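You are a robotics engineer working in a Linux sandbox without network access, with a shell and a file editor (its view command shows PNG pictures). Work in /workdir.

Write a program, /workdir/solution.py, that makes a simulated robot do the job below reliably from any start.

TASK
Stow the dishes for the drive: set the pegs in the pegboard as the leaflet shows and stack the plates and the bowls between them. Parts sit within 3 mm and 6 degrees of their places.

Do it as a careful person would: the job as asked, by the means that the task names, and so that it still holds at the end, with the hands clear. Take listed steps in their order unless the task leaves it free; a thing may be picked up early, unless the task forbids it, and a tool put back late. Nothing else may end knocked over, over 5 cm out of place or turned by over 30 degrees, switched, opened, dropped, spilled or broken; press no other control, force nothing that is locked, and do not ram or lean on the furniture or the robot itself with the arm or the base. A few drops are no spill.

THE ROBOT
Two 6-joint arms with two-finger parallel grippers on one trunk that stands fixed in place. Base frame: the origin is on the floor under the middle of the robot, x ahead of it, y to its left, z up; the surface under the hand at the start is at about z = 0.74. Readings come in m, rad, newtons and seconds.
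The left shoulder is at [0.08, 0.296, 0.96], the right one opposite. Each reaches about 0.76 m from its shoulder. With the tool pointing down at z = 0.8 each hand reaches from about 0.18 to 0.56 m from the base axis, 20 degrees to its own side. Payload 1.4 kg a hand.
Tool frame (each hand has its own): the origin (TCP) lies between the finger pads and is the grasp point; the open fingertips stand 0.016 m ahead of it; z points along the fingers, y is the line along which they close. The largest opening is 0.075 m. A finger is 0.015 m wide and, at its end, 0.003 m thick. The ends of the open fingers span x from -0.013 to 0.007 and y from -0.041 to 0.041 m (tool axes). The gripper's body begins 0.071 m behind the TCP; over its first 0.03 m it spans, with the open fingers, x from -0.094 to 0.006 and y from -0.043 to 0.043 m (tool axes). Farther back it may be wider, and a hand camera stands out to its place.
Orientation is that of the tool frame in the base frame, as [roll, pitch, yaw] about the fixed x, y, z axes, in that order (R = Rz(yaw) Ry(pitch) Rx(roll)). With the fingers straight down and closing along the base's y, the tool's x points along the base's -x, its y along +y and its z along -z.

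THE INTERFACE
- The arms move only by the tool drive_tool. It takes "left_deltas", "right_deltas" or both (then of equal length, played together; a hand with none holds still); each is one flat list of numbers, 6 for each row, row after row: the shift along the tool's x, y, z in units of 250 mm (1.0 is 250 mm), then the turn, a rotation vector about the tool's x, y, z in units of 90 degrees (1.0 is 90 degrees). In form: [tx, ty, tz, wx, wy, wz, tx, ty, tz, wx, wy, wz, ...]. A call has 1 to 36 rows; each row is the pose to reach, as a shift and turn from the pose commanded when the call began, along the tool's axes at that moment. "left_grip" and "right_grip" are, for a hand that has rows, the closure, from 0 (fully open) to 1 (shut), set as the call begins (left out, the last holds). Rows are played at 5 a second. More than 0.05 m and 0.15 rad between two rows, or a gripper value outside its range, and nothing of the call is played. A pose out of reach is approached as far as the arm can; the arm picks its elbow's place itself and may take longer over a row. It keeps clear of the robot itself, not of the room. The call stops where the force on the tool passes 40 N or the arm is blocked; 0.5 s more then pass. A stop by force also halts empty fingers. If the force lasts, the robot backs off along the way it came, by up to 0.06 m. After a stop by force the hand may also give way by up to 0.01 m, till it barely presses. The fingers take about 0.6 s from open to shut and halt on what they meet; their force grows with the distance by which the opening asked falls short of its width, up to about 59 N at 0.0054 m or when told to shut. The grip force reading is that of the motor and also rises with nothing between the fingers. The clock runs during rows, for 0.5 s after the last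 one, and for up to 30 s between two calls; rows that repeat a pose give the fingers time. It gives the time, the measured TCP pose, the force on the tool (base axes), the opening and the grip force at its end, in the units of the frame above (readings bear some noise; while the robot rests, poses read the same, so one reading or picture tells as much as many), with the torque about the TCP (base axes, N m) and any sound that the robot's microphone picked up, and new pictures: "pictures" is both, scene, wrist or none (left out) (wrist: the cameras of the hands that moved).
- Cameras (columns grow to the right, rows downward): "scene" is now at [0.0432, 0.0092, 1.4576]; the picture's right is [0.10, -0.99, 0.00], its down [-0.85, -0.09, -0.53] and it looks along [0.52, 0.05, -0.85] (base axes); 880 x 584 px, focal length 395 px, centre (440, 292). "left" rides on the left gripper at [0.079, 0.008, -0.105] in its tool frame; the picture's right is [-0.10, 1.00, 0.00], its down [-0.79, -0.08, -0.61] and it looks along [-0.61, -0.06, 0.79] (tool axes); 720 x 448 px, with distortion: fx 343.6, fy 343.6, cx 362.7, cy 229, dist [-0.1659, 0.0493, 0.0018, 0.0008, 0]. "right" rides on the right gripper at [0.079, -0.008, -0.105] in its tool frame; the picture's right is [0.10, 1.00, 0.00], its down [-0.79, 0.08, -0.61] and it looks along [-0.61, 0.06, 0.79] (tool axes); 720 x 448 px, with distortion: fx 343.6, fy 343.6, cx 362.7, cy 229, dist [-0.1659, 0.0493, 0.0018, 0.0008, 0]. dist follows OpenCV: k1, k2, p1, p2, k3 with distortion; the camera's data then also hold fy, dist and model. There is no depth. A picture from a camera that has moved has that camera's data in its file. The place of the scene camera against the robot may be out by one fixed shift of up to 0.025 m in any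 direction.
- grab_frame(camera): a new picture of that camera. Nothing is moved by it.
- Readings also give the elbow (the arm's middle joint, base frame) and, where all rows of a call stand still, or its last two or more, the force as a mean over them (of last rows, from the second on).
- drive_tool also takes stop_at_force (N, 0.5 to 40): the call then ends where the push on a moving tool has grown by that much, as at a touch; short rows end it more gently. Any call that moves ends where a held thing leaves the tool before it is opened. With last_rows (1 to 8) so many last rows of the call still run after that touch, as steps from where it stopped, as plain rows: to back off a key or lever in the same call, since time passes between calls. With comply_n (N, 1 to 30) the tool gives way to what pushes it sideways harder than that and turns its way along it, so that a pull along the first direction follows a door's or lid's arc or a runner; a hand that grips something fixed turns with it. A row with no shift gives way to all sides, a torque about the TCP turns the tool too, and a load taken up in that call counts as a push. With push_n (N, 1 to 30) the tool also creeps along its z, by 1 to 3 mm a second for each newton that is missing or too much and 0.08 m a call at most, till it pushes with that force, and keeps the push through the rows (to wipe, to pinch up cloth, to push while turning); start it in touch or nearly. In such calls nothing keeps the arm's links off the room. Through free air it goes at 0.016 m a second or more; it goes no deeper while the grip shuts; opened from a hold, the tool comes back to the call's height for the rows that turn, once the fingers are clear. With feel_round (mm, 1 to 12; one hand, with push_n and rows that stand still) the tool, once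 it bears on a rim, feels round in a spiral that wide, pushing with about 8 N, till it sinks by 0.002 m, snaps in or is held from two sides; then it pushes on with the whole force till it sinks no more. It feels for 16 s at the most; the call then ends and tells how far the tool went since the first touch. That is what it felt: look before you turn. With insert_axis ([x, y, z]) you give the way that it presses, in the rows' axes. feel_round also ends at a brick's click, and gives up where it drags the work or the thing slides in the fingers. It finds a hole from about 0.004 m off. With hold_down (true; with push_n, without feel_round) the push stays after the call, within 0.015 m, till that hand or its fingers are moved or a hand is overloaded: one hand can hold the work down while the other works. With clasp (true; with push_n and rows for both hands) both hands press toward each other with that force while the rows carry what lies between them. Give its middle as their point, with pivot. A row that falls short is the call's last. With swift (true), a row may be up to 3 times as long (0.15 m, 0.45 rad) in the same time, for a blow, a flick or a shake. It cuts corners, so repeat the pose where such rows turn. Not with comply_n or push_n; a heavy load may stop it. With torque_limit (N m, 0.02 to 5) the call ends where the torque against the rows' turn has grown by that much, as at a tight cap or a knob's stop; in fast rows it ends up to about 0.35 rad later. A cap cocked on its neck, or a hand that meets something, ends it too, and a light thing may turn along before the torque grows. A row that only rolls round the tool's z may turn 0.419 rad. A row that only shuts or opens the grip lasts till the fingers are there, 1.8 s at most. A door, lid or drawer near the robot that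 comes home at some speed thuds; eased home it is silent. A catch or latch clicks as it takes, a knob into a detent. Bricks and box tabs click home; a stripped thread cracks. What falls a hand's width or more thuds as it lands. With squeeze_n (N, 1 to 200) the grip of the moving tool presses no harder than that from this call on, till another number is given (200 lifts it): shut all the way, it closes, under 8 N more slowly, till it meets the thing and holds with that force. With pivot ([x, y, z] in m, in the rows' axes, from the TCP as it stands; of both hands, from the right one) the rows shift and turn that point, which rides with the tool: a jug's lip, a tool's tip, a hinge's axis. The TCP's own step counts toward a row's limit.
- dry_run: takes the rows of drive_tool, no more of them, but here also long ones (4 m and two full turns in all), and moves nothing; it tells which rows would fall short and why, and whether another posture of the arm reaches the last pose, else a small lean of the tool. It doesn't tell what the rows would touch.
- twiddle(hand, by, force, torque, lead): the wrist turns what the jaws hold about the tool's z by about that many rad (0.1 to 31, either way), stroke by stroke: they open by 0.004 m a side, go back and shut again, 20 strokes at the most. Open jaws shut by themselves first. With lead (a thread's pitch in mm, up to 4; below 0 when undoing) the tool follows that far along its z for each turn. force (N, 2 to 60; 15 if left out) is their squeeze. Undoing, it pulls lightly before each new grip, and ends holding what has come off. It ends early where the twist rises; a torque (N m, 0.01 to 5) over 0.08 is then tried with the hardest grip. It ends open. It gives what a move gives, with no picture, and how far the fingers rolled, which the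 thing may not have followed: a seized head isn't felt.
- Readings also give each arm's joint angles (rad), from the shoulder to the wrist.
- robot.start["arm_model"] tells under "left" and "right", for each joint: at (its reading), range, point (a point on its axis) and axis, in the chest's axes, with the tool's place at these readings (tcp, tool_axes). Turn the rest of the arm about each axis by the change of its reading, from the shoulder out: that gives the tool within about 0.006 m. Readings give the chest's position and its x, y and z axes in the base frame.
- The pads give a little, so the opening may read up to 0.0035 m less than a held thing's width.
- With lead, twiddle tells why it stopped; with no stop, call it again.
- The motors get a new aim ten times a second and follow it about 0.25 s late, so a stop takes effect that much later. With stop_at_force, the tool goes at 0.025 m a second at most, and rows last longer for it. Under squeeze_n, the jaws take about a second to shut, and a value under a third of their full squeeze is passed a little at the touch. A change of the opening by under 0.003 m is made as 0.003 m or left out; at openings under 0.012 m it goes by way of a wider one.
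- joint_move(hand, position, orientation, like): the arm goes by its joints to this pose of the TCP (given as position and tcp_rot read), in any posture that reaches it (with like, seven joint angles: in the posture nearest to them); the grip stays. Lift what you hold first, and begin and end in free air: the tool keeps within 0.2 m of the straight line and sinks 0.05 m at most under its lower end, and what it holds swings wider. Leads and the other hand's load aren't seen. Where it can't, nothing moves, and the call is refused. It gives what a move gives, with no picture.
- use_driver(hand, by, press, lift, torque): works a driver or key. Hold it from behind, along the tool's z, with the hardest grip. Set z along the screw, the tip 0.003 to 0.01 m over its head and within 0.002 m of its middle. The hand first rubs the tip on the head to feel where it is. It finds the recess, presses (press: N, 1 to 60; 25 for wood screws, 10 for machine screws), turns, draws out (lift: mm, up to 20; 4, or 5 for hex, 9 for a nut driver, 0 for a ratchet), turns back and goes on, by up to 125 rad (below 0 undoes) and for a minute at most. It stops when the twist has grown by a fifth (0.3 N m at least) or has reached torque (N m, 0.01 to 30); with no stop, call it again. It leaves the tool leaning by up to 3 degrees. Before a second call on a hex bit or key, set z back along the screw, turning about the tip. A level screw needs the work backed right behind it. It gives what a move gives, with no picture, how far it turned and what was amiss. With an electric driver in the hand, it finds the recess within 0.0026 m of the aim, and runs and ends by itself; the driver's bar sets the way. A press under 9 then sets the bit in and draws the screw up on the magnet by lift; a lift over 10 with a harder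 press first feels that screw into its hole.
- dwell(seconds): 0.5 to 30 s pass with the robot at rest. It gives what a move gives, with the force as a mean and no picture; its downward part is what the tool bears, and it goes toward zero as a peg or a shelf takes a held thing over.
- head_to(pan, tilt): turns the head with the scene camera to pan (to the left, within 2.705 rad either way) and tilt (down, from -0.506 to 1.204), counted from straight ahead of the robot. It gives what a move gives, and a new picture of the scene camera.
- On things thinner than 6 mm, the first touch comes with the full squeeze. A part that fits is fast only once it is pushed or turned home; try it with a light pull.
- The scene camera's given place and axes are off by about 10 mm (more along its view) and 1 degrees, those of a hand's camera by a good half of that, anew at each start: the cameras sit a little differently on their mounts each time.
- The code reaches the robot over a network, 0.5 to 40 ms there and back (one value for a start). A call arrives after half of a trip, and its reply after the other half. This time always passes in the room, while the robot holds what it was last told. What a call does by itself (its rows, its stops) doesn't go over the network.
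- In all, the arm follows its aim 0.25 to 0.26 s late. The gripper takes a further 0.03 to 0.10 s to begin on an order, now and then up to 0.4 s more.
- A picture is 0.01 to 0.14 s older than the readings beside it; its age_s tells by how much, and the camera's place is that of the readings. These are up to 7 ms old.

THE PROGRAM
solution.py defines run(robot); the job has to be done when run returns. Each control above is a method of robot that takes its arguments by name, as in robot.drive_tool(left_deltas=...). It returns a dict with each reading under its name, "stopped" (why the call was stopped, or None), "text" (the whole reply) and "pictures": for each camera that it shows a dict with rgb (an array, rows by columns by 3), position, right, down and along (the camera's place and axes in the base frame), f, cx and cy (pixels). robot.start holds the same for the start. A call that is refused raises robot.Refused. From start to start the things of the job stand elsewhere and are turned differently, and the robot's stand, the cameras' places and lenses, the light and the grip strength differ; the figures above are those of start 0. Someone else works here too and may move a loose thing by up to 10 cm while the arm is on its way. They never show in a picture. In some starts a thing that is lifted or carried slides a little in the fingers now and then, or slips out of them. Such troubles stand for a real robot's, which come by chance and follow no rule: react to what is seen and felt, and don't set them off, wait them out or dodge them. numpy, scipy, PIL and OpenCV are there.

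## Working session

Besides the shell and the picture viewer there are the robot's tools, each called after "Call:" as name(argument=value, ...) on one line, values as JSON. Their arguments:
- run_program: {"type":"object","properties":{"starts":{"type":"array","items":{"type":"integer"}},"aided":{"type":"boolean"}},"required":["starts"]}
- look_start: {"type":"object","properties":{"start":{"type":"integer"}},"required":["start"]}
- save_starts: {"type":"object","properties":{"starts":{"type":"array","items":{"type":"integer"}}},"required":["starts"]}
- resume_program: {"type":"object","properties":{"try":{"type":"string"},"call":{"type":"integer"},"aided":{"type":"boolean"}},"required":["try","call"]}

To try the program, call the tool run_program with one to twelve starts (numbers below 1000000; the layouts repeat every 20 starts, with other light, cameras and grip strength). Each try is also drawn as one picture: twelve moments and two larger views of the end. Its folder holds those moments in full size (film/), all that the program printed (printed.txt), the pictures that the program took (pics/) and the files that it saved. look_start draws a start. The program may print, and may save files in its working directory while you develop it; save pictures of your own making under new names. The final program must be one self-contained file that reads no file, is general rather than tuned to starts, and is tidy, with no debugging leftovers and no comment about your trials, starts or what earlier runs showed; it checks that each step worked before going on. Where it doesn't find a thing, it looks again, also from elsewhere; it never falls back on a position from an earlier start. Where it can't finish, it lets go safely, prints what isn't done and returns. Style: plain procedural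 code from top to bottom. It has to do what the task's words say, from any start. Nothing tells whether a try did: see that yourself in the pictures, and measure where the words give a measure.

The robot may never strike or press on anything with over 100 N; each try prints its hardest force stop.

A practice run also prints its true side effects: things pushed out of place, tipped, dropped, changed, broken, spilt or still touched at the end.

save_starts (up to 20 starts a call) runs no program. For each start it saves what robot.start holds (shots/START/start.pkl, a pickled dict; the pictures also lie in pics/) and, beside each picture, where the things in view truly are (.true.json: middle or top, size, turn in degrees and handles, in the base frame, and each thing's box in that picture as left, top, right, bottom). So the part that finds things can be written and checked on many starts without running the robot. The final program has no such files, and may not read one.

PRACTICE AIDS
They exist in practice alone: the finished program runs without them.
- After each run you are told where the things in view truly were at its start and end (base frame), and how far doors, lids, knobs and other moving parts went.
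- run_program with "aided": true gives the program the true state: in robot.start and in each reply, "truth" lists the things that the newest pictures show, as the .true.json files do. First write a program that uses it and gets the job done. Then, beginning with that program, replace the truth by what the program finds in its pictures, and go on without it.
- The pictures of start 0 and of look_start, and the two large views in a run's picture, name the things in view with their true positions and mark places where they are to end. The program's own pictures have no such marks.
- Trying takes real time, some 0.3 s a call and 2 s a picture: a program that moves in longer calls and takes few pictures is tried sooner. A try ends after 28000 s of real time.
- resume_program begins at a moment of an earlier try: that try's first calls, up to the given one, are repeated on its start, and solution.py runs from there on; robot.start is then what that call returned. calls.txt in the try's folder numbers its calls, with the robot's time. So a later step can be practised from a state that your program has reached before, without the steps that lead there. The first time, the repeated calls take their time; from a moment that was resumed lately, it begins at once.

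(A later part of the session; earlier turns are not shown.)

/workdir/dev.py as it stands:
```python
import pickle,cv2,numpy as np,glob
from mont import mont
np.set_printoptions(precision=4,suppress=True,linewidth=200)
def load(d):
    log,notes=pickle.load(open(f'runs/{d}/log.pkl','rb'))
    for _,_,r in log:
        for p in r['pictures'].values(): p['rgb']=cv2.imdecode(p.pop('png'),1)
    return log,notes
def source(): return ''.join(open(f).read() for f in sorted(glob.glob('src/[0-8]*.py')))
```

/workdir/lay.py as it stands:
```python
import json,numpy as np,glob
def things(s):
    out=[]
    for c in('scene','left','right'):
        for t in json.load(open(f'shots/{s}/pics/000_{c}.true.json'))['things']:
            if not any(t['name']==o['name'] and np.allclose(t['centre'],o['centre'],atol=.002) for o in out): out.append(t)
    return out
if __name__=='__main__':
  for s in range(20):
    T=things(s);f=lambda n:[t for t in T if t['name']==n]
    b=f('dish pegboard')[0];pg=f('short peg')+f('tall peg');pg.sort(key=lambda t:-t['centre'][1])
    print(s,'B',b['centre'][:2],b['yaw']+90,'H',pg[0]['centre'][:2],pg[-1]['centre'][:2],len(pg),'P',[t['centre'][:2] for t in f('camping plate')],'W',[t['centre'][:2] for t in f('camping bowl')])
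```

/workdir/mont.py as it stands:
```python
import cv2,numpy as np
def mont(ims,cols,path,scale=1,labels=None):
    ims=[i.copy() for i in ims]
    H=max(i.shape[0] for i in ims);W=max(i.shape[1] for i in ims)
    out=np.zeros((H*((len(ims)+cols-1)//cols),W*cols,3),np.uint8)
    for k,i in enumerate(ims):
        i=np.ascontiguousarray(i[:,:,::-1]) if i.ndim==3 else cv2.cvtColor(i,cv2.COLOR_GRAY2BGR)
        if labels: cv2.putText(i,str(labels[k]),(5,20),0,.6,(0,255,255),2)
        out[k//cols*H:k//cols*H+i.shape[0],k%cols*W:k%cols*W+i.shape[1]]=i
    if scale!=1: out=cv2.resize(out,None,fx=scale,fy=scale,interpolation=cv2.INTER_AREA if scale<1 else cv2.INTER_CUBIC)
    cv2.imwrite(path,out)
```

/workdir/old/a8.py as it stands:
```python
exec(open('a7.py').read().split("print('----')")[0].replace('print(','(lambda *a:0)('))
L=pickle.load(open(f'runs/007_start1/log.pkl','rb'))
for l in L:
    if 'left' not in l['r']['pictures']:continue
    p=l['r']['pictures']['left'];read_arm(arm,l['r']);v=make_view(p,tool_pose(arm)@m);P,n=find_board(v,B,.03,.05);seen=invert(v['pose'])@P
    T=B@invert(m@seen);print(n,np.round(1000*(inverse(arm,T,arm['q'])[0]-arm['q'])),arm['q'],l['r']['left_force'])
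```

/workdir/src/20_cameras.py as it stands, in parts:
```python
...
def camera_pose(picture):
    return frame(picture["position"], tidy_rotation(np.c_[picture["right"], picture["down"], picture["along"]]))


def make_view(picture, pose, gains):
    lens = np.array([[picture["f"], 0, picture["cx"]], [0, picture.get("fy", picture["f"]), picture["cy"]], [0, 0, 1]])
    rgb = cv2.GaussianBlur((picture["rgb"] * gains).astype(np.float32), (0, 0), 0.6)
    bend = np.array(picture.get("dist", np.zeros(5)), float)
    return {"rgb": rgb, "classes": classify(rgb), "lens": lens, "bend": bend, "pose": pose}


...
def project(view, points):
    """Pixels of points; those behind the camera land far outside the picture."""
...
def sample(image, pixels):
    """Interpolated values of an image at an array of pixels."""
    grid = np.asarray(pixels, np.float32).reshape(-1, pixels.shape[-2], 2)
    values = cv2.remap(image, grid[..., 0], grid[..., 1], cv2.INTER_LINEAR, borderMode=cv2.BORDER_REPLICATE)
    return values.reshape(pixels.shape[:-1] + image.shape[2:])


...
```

View /workdir/start0/pics/000_scene.png

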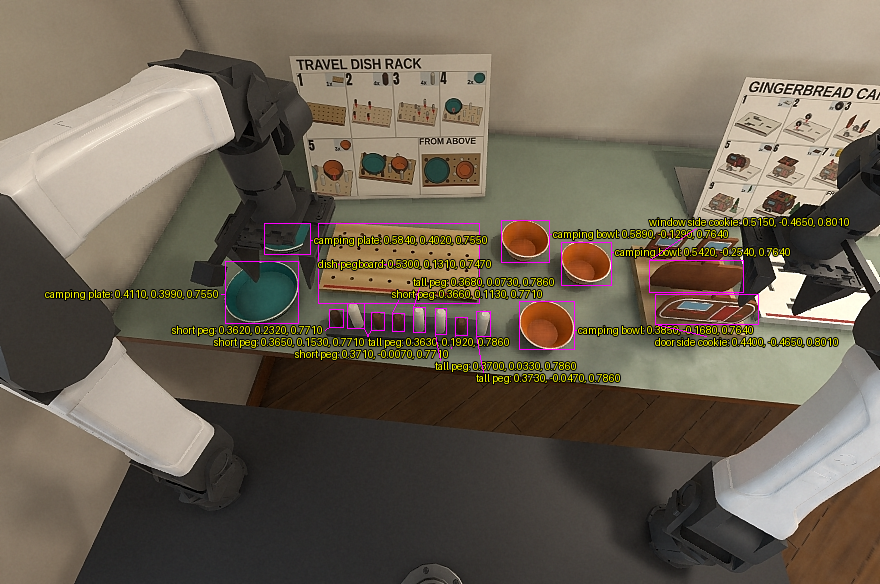

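```bash
cd /workdir; cat exp/e7.py | cut -c1-220; echo ------; cat exp/e8.py | cut -c1-220; cat runs/009_start0/printed.txt | tail -n 30 | cut -c1-200; cat runs/010_start0/printed.txt | tail -n 30 | cut -c1-200; cat old/src1/*motion* | sed -n '/def park/,$p' | head -30
```

```text
def raw(arm, aims, rest=2, **kw):
    origin = invert(forward(arm, arm['q'] + arm['lag'])[0])
    rows = [origin @ forward(arm, q)[0] for q in aims]; rows += [rows[-1]] * rest
    d = [np.r_[row[:3, 3] / 0.25, turn_vector(row[:3, :3]) / (np.pi / 2)] for row in rows]
    r = arm['robot'].drive_tool(left_deltas=np.ravel(d).tolist(), **kw); read_arm(arm, r); arm['lag'] = aims[-1] - arm['q']
    return r
def look(L, G, board):
    v = hand_view(L); v['rgb'] *= np.float32([170/176, 1, 89/83]); seen, n = find_board(v, board)
    P0 = v['tool'] @ G; P, s = fit_body(v, 'short', P0, P0, np.array([.005, .005, .005, .1, .1, 1e-4]))
    return seen, P, invert(v['tool']) @ P
def main(robot):
    L = STATE['arm']; L['robot'] = robot; read_arm(L, robot.start); seen = STATE['seen']
    G = frame([0.0117, -0.0001, 0.0283], turn([0, -0.452, 0]) @ turn([0, np.pi, 0]) @ turn([0, 0, 0]))
    G[:3, :3] = turn([0, np.pi + 0.452, 0])
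    pin = apply(G, [0, 0, -PIN_LENGTH]); hole = hole_places([3, 7])
    for off, depth in (([-0.015, -0.015], 0.03), ([0.002, 0], 0.022), ([-0.002, 0], 0.022), ([0, 0.002], 0.022), ([0, 0], 0.03)):
        T = tool_pose(L); T[:3, :3] = hand_pose([0, 0, 0], 0, .452)[:3, :3]
        target = apply(seen, hole + [*off, 0.003]); H = shifted(T, target - apply(T, pin))
        move(L, shifted(H, [0, 0, .006]), H, stride=.003); print('left', settle(L, H, pin, within=.0004))
        seen, P, G2 = look(L, G, seen); print('before', off, apply(invert(seen) @ P, [0, 0, -PIN_LENGTH]) - hole, (invert(seen) @ P)[:3, 2], G2[:3, 3], seen[:3, 3])
        H = tool_pose(L); q0 = L['q']
        for d in np.arange(.004, depth + .001, .004 if depth > .025 else .006):
            q = inverse(L, shifted(H, [0, 0, -d]), L['q'])[0]
            aim = q + L['band'] * np.sign(q - q0)
            r = raw(L, [(L['q'] + L['lag'] + aim) / 2, aim], rest=3)
            J = forward(L, L['q'])[1]
            print(round(d, 3), np.round(1000 * (apply(tool_pose(L), pin) - apply(H, pin)), 1), r['left_mean force'], np.round(1000 * L['lag']), np.round(J.T @ np.r_[r['left_mean force'], r['left_ft_torque']], 1), r['stop
        seen, P, G2 = look(L, G, seen); print('after', apply(invert(seen) @ P, [0, 0, -PIN_LENGTH]) - hole, (invert(seen) @ P)[:3, 2], G2[:3, 3], seen[:3, 3])
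        if off == [0, 0]: break
        raw(L, [L['q'] + L['lag'] / 2, L['q']], rest=1)
        move(L, shifted(tool_pose(L), [0, 0, .02]), stride=.003)
    r = drive(L, [L['q']], rest=2, pictures='wrist'); print(truth(r, 'short peg'), truth(r, 'dish pegboard'))
------

def play(arm, aims, rest=3, **kw):
    origin = invert(forward(arm, arm['aim'])[0])
    rows = [origin @ forward(arm, q)[0] for q in aims]; rows += [rows[-1]] * rest
    d = [np.r_[row[:3, 3] / 0.25, turn_vector(row[:3, :3]) / (np.pi / 2)] for row in rows]
    r = arm['robot'].drive_tool(left_deltas=np.ravel(d).tolist(), **kw); read_arm(arm, r); arm['aim'] = aims[-1]
    return r
def mr(x): return np.round(1000 * x, 1)
def main(robot):
    L = STATE['arm']; L['robot'] = robot; read_arm(L, robot.start); L['band'] = DEAD_BAND.copy()
    L['aim'] = L['q'] + np.array([2, 51, 18, -32, 8, -8]) / 1000
    play(L, [L['q'] + np.array([1, 25, 12, -14, 4, -4]) / 1000], rest=3)
    note('held', arm=bare(L), view=hand_view(L)['pose'])
    r = play(L, [L['aim']], rest=4, left_grip=0.45, pictures='wrist'); print(truth(r, 'short peg')[0])
    note('open', arm=bare(L), view=hand_view(L)['pose'])
    L['lag'] = L['aim'] - L['q']; T = tool_pose(L)
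    move(L, shifted(T, [-.01, 0, .03]), stride=.004); note('up', arm=bare(L), view=hand_view(L)['pose'])
    move(L, shifted(T, [-.03, -.05, .1]), rest=5); L['aim'] = L['q'] + L['lag']
    s = np.array([1, 1, 1, -1, 1, 1.])
    for rest in (0, 1, 2, 4, 8):
        for d in (1, -1):
            play(L, [L['aim'] + d * s * .02 * (k + 1) for k in range(5)], rest=rest); print('ramp', rest, d, mr((L['aim'] - L['q']) * s * d))
    for k in range(3):
        play(L, [L['aim']], rest=10); print('hold', mr((L['aim'] - L['q']) * s * d))
    for step in (.01, .01, .01, .01, .005, .005, .002, .002, .001, .001, .001, .001):
        q = L['q']; play(L, [L['aim'] + s * step], rest=4); print('creep', step, mr((L['q'] - q) * s), mr((L['aim'] - L['q']) * s))
    for k in range(6):
        q = L['q']; a = L['aim']; back = s * DEAD_BAND * (2.6 if k < 3 else 3.5)
        play(L, [a - back * f for f in (.7, 1, 1, 1, .35, .15, .05, 0)], rest=4); print('cycle', mr((L['q'] - q) * s), mr((L['aim'] - L['q']) * s))
0.004 [-0.1 -1.6 -2. ] [5.41, 0.37, 6.97] [ -0.  13.  21. -19.  11.   7.] [-0.2 -4.1 -3.7 -1.5 -0.  -0.1] None False
0.01 [ 0.2 -1.3 -2.3] [4.68, -0.06, 8.84] [ -0.  24.  26. -32.  11. -20.] [-0.2 -4.9 -3.9 -1.4  0.   0.1] None False
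0.016 [ 0.8  0.3 -3.2] [4.07, -0.37, 11.15] [ -3.  35.  27. -40.  11. -19.] [ 0.  -6.  -4.5 -1.5 -0.1  0.1] None False
0.022 [ 1.3 -0.7 -3.3] [1.25, 0.29, 11.91] [ -4.  46.  31. -53. -13. -16.] [-0.3 -5.8 -3.7 -0.8  0.1  0.1] None False
after [ 0.0008 -0.0016 -0.0013] [ 0.0088 -0.0001  1.    ] [ 0.0117 -0.0001  0.0283] [0.5304 0.1316 0.7505]
left 0.0011220788609014154
before [-0.002, 0] [-0.0016 -0.0012 -0.0009] [-0.0026 -0.0002  1.    ] [ 0.0117 -0.      0.0283] [0.5314 0.1332 0.7535]
0.004 [ 0.1 -2.  -0.9] [3.26, 0.24, 2.41] [ -1.  16.  22. -29.   9.   8.] [-0.1 -1.6 -1.7 -0.8 -0.  -0.1] None False
0.01 [ 0.3  0.4 -1.5] [3.46, -0.75, 4.5] [ -2.  25.  28. -45.   9. -19.] [ 0.2 -2.6 -2.3 -0.9 -0.1  0.1] None False
0.016 [ 0.7 -0.2 -2.1] [4.23, -0.8, 7.21] [ -3.  36.  32. -57.  -9. -15.] [ 0.2 -4.  -3.4 -1.3 -0.   0.1] None False
0.022 [ 2.4 -0.1 -9.7] [1.37, -0.16, 4.61] [ -3.  39.  13. -28. -10. -12.] [-0.  -2.5 -1.8 -0.6  0.   0.1] None False
after [ 0.0009 -0.0002 -0.0093] [-0.0078 -0.0003  1.    ] [ 0.0117 -0.0001  0.0285] [0.5308 0.1321 0.7523]
left 0.0009889340389491587
before [0, 0.002] [0.0005 0.0022 0.0025] [ 0.0057 -0.0007  1.    ] [ 0.0116 -0.0001  0.0284] [0.5301 0.1314 0.7519]
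0.004 [-2.2 -0.2 -4. ] [1.93, 0.11, 5.74] [  2.  18.  16. -15.  11.   8.] [-0.1 -3.  -2.2 -0.7 -0.  -0. ] None False
0.01 [-2.1 -0.4 -4.5] [-3.0, 0.61, 6.68] [  1.  28.  23. -31.  11. -10.] [-0.2 -2.7 -0.8  0.4  0.   0. ] None False
0.016 [-1.8  1.5 -5. ] [-5.27, 0.06, 7.96] [  0.  37.  29. -46.  12.  -9.] [ 0.  -2.9 -0.4  0.9 -0.1  0.1] None False
0.022 [-1.6  0.1 -5.4] [-1.35, 0.0, 10.59] [ -1.  48.  34. -61.  -8.  -8.] [-0.  -4.8 -2.5 -0.2  0.   0. ] None False
after [-0.0017  0.0023 -0.0011] [ 0.0097 -0.0016  1.    ] [ 0.0117 -0.0001  0.0283] [0.5304 0.1314 0.7505]
left 0.0024977704626244534
before [0, 0] [ 0.0017 -0.0004  0.0023] [-0.0024  0.0004  1.    ] [ 0.0116 -0.0001  0.0283] [0.5304 0.1308 0.7532]
0.004 [-2.7  0.4 -4. ] [3.43, 0.42, 3.91] [  1.  26.  16. -18.   8.   9.] [-0.3 -2.3 -2.1 -0.9  0.1 -0.1] None False
0.008 [-2.5  2.  -4.3] [4.92, -0.38, 5.41] [  0.  32.  19. -27.   9.  -8.] [ 0.  -3.3 -3.1 -1.3 -0.   0. ] None False
0.012 [-2.2  1.  -4.7] [5.84, -0.27, 7.65] [  3.  39.  22. -34.   9.  -7.] [-0.  -4.5 -4.  -1.6 -0.   0.1] None False
0.016 [ -0.6   2.3 -13.3] [0.86, -0.05, 3.36] [ 1. 33. 10. -8.  9. -6.] [-0.1 -1.7 -1.2 -0.4 -0.   0.1] None False
0.02 [ -0.7   0.2 -15.2] [-3.07, 0.87, 3.8] [  1.  37.  12. -15.   8.   9.] [-0.3 -1.3  0.   0.5  0.  -0.1] None False
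0.024 [ -0.4   0.4 -15.5] [1.8, -0.12, 7.09] [  1.  44.  15. -23.   8.  -8.] [ 0.  -3.6 -2.5 -0.7 -0.   0. ] None False
0.028 [ -0.1   0.6 -15.7] [3.11, 0.3, 8.68] [  2.  51.  18. -32.   8.  -8.] [-0.3 -4.6 -3.4 -1.1  0.   0. ] None False
after [ 0.0012 -0.0002 -0.0118] [-0.0005 -0.0006  1.    ] [ 0.0115 -0.0001  0.0286] [0.5307 0.1312 0.7511]
[{'name': 'short peg', 'centre': [0.586, 0.272, 0.77], 'size': [0.02, 0.02, 0.053], 'yaw': -86.0, 'tilt': 3, 'foot_top_z': [0.743, 0.797]}, {'name': 'short peg', 'centre': [0.364, 0.152, 0.771], 'size
ramp 0 -1 [ 7.   5.1 11.5 13.6 19.  19. ]
ramp 1 1 [ 8.8 48.3 11.5 16.4 16.5 14.3]
ramp 1 -1 [ -1.2  16.8 -11.4  -0.6  11.7   9.4]
ramp 2 1 [ 4.5 49.3 11.3 14.  13.1 12.1]
ramp 2 -1 [ 3.1 11.3 -0.4 -1.6 12.1 13.1]
ramp 4 1 [ 7.4 46.4 17.4 21.1 14.2 12.2]
ramp 4 -1 [ 3.3 12.   2.   7.1 10.2 12.9]
ramp 8 1 [ 3.5 37.5 29.6 22.5  9.5 11.9]
ramp 8 -1 [ 7.  11.9  7.5 10.3 15.4 12.9]
hold [ 6.8 11.6  6.2 10.4 15.6 12.7]
hold [ 5.6 10.3  5.4  9.6  9.7 13. ]
hold [ 5.2  9.7  4.3  8.6  9.8 12.8]
creep 0.01 [3.  0.6 0.2 1.6 0.3 0.4] [ 1.8 -0.3  5.4 -0.2 -0.1 -3.2]
creep 0.01 [4.1 0.4 0.2 0.  2.4 2. ] [ 7.7  9.3 15.2  9.8  7.5  4.8]
creep 0.01 [12.6  0.9 11.5  7.3  6.7  2.9] [ 5.  18.4 13.7 12.4 10.8 11.9]
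creep 0.01 [10.1  1.3  5.4  5.1 10.  12.2] [ 5.  27.2 18.3 17.3 10.8  9.7]
creep 0.005 [ 3.4 -0.3  8.8 10.4  3.7  5.2] [ 6.5 32.4 14.6 11.9 12.1  9.6]
creep 0.005 [5.2 1.1 0.6 0.8 1.4 2. ] [ 6.3 36.4 19.  16.2 15.7 12.5]
creep 0.002 [ 0.3 -0.3  1.2  0.7  0.1  1.1] [ 8.1 38.7 19.8 17.5 17.6 13.4]
creep 0.002 [ 6.4  0.4  3.1  2.8 14.2  6.7] [ 3.7 40.3 18.6 16.7  5.4  8.7]
creep 0.001 [ 0.3  1.5  5.3  4.3 -0.3  0.3] [ 4.3 39.8 14.3 13.4  6.7  9.4]
creep 0.001 [ 0.2 -0.1  1.6  4.   0.2 -0. ] [ 5.2 40.9 13.7 10.4  7.5 10.5]
creep 0.001 [ 0.3  0.1  0.1  0.  -0.   0.2] [ 5.8 41.8 14.6 11.4  8.5 11.3]
creep 0.001 [ 0.2  0.3  0.4  0.1 -0.   0.1] [ 6.6 42.6 15.2 12.3  9.5 12.1]
cycle [ 1.1 -0.3  0.3  1.4  0.1  2.7] [ 5.5 42.8 14.9 10.9  9.4  9.4]
cycle [ 0.3  0.3  4.2  0.5 -0.8 -2.4] [ 5.2 42.5 10.7 10.4 10.2 11.8]
cycle [ 0.3  0.1 -2.3 -4.1 -4.9  1.6] [ 4.9 42.4 13.  14.5 15.1 10.2]
cycle [  0.4   0.3 -10.9  -6.9   2.   -5.3] [ 4.5 42.1 23.9 21.4 13.1 15.4]
cycle [ 0.5 -6.1  5.3  1.9  2.4  5.7] [ 4.  48.2 18.6 19.5 10.8  9.8]
cycle [0.1 0.3 1.4 2.9 1.8 0.4] [ 3.9 47.9 17.1 16.6  9.   9.3]cat: 'old/src1/*motion*': No such file or directory
```

```bash
cd /workdir; cat a9.py | cut -c1-220; grep -n "scene_fix" -r . --include=*.py | head; cat a8.py | cut -c1-200
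```

```text
from dev import *
exec(source())
import lay,time
V=pickle.load(open('tmp/views.pkl','rb'));ims=[]
for s,h,v,B in V:
    if h!='scene':continue
    v['rgb']=v['rgb'].astype(np.float32);v['classes']=classify(v['rgb']);im=v['rgb'].astype(np.uint8);T=lay.things(s)
    for kind in COLOUR:
        z=HOLDER_Z if kind in PEG_LENGTH else TABLE_Z+DISH[kind]['height'];t0=time.time()
        F=find_upright(v,kind,np.r_[B[0,3]-.08,B[1,3],z],(.28,.52));tt=np.array([t['centre'][:2] for t in T if kind in t['name']])
        print(s,kind,len(F),round(time.time()-t0,2),[tuple(np.round(1000*(P[:2,3]-tt[np.linalg.norm(tt-P[:2,3],axis=1).argmin()])).astype(int).tolist()) for P in F])
    pal=np.array([[255,0,255],[40,40,40],[255,255,255],[100,160,100],[220,190,100],[110,50,0],[255,120,0],[0,160,160]],np.uint8)
    ims+=[im[130:400,150:730],pal[v['classes']][130:400,150:730]]
mont(ims,2,'tmp/a.png',1.4)
from dev import *
exec(source())
def ring(kind,i,pts):
    _,v,P,sc=pickle.load(open(f'tmp/{kind}.pkl','rb'))[i]
    px=project(v,apply(P,circle(RIM[kind][0],count=120)));c=np.int32(px.mean(0)*2.5);o=np.array([max(c[0]-300,0),max(c[1]-280,0)])
    e=(np.array(pts)+o-1.25)/2.5
    f=lambda x:np.linalg.norm(on_plane(v,e,P@frame([0,0,x[1]/1000]))[:,:2],axis=1)*1000-x[0]
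    r=least_squares(f,[40,-20]);print(kind,r.x,r.fun.round(1))
ring('plate',0,[(92,280),(130,355),(200,381),(300,358),(400,290),(460,190),(455,110),(400,60)])
ring('plate',1,np.array([(717,300),(760,365),(830,385),(930,362),(1020,295),(1057,200),(1020,120)])-[600,0])
ring('bowl',0,np.array([(236,720),(260,785),(320,835),(385,857),(440,845)])-[0,560])
ring('bowl',1,np.array([(780,735),(810,780),(870,810),(925,820),(965,805)])-[600,560])
ring('bowl',1,np.array([(830,665),(870,657),(930,668),(985,710)])-[600,560])
ring('plate',2,np.array([(1350,178),(1420,135),(1520,116),(1620,130)])-[1200,0])
```

```bash
cd /workdir; cat > b1.py <<'EOF'
from dev import *
exec(source())
import lay
ims=[]
for s in range(20):
    st=pickle.load(open(f'shots/{s}/start.pkl','rb'));p=st['pictures']['scene']
    v=make_view(p,camera_pose(p),np.ones(3));b=[t for t in lay.things(s) if t['name']=='dish pegboard'][0]
    u,w=np.meshgrid(np.linspace(.16,-.26,300),np.linspace(.22,-.03,180))
    P=np.stack([b['centre'][0]+.22+.25*w,b['centre'][1]+u,.74+w],-1)
    ims.append(sample(p['rgb'],project(v,P)))
mont(ims,5,'tmp/a.png',1.2,list(range(20)))
EOF
python3 b1.py
```

```text
(no output)
```

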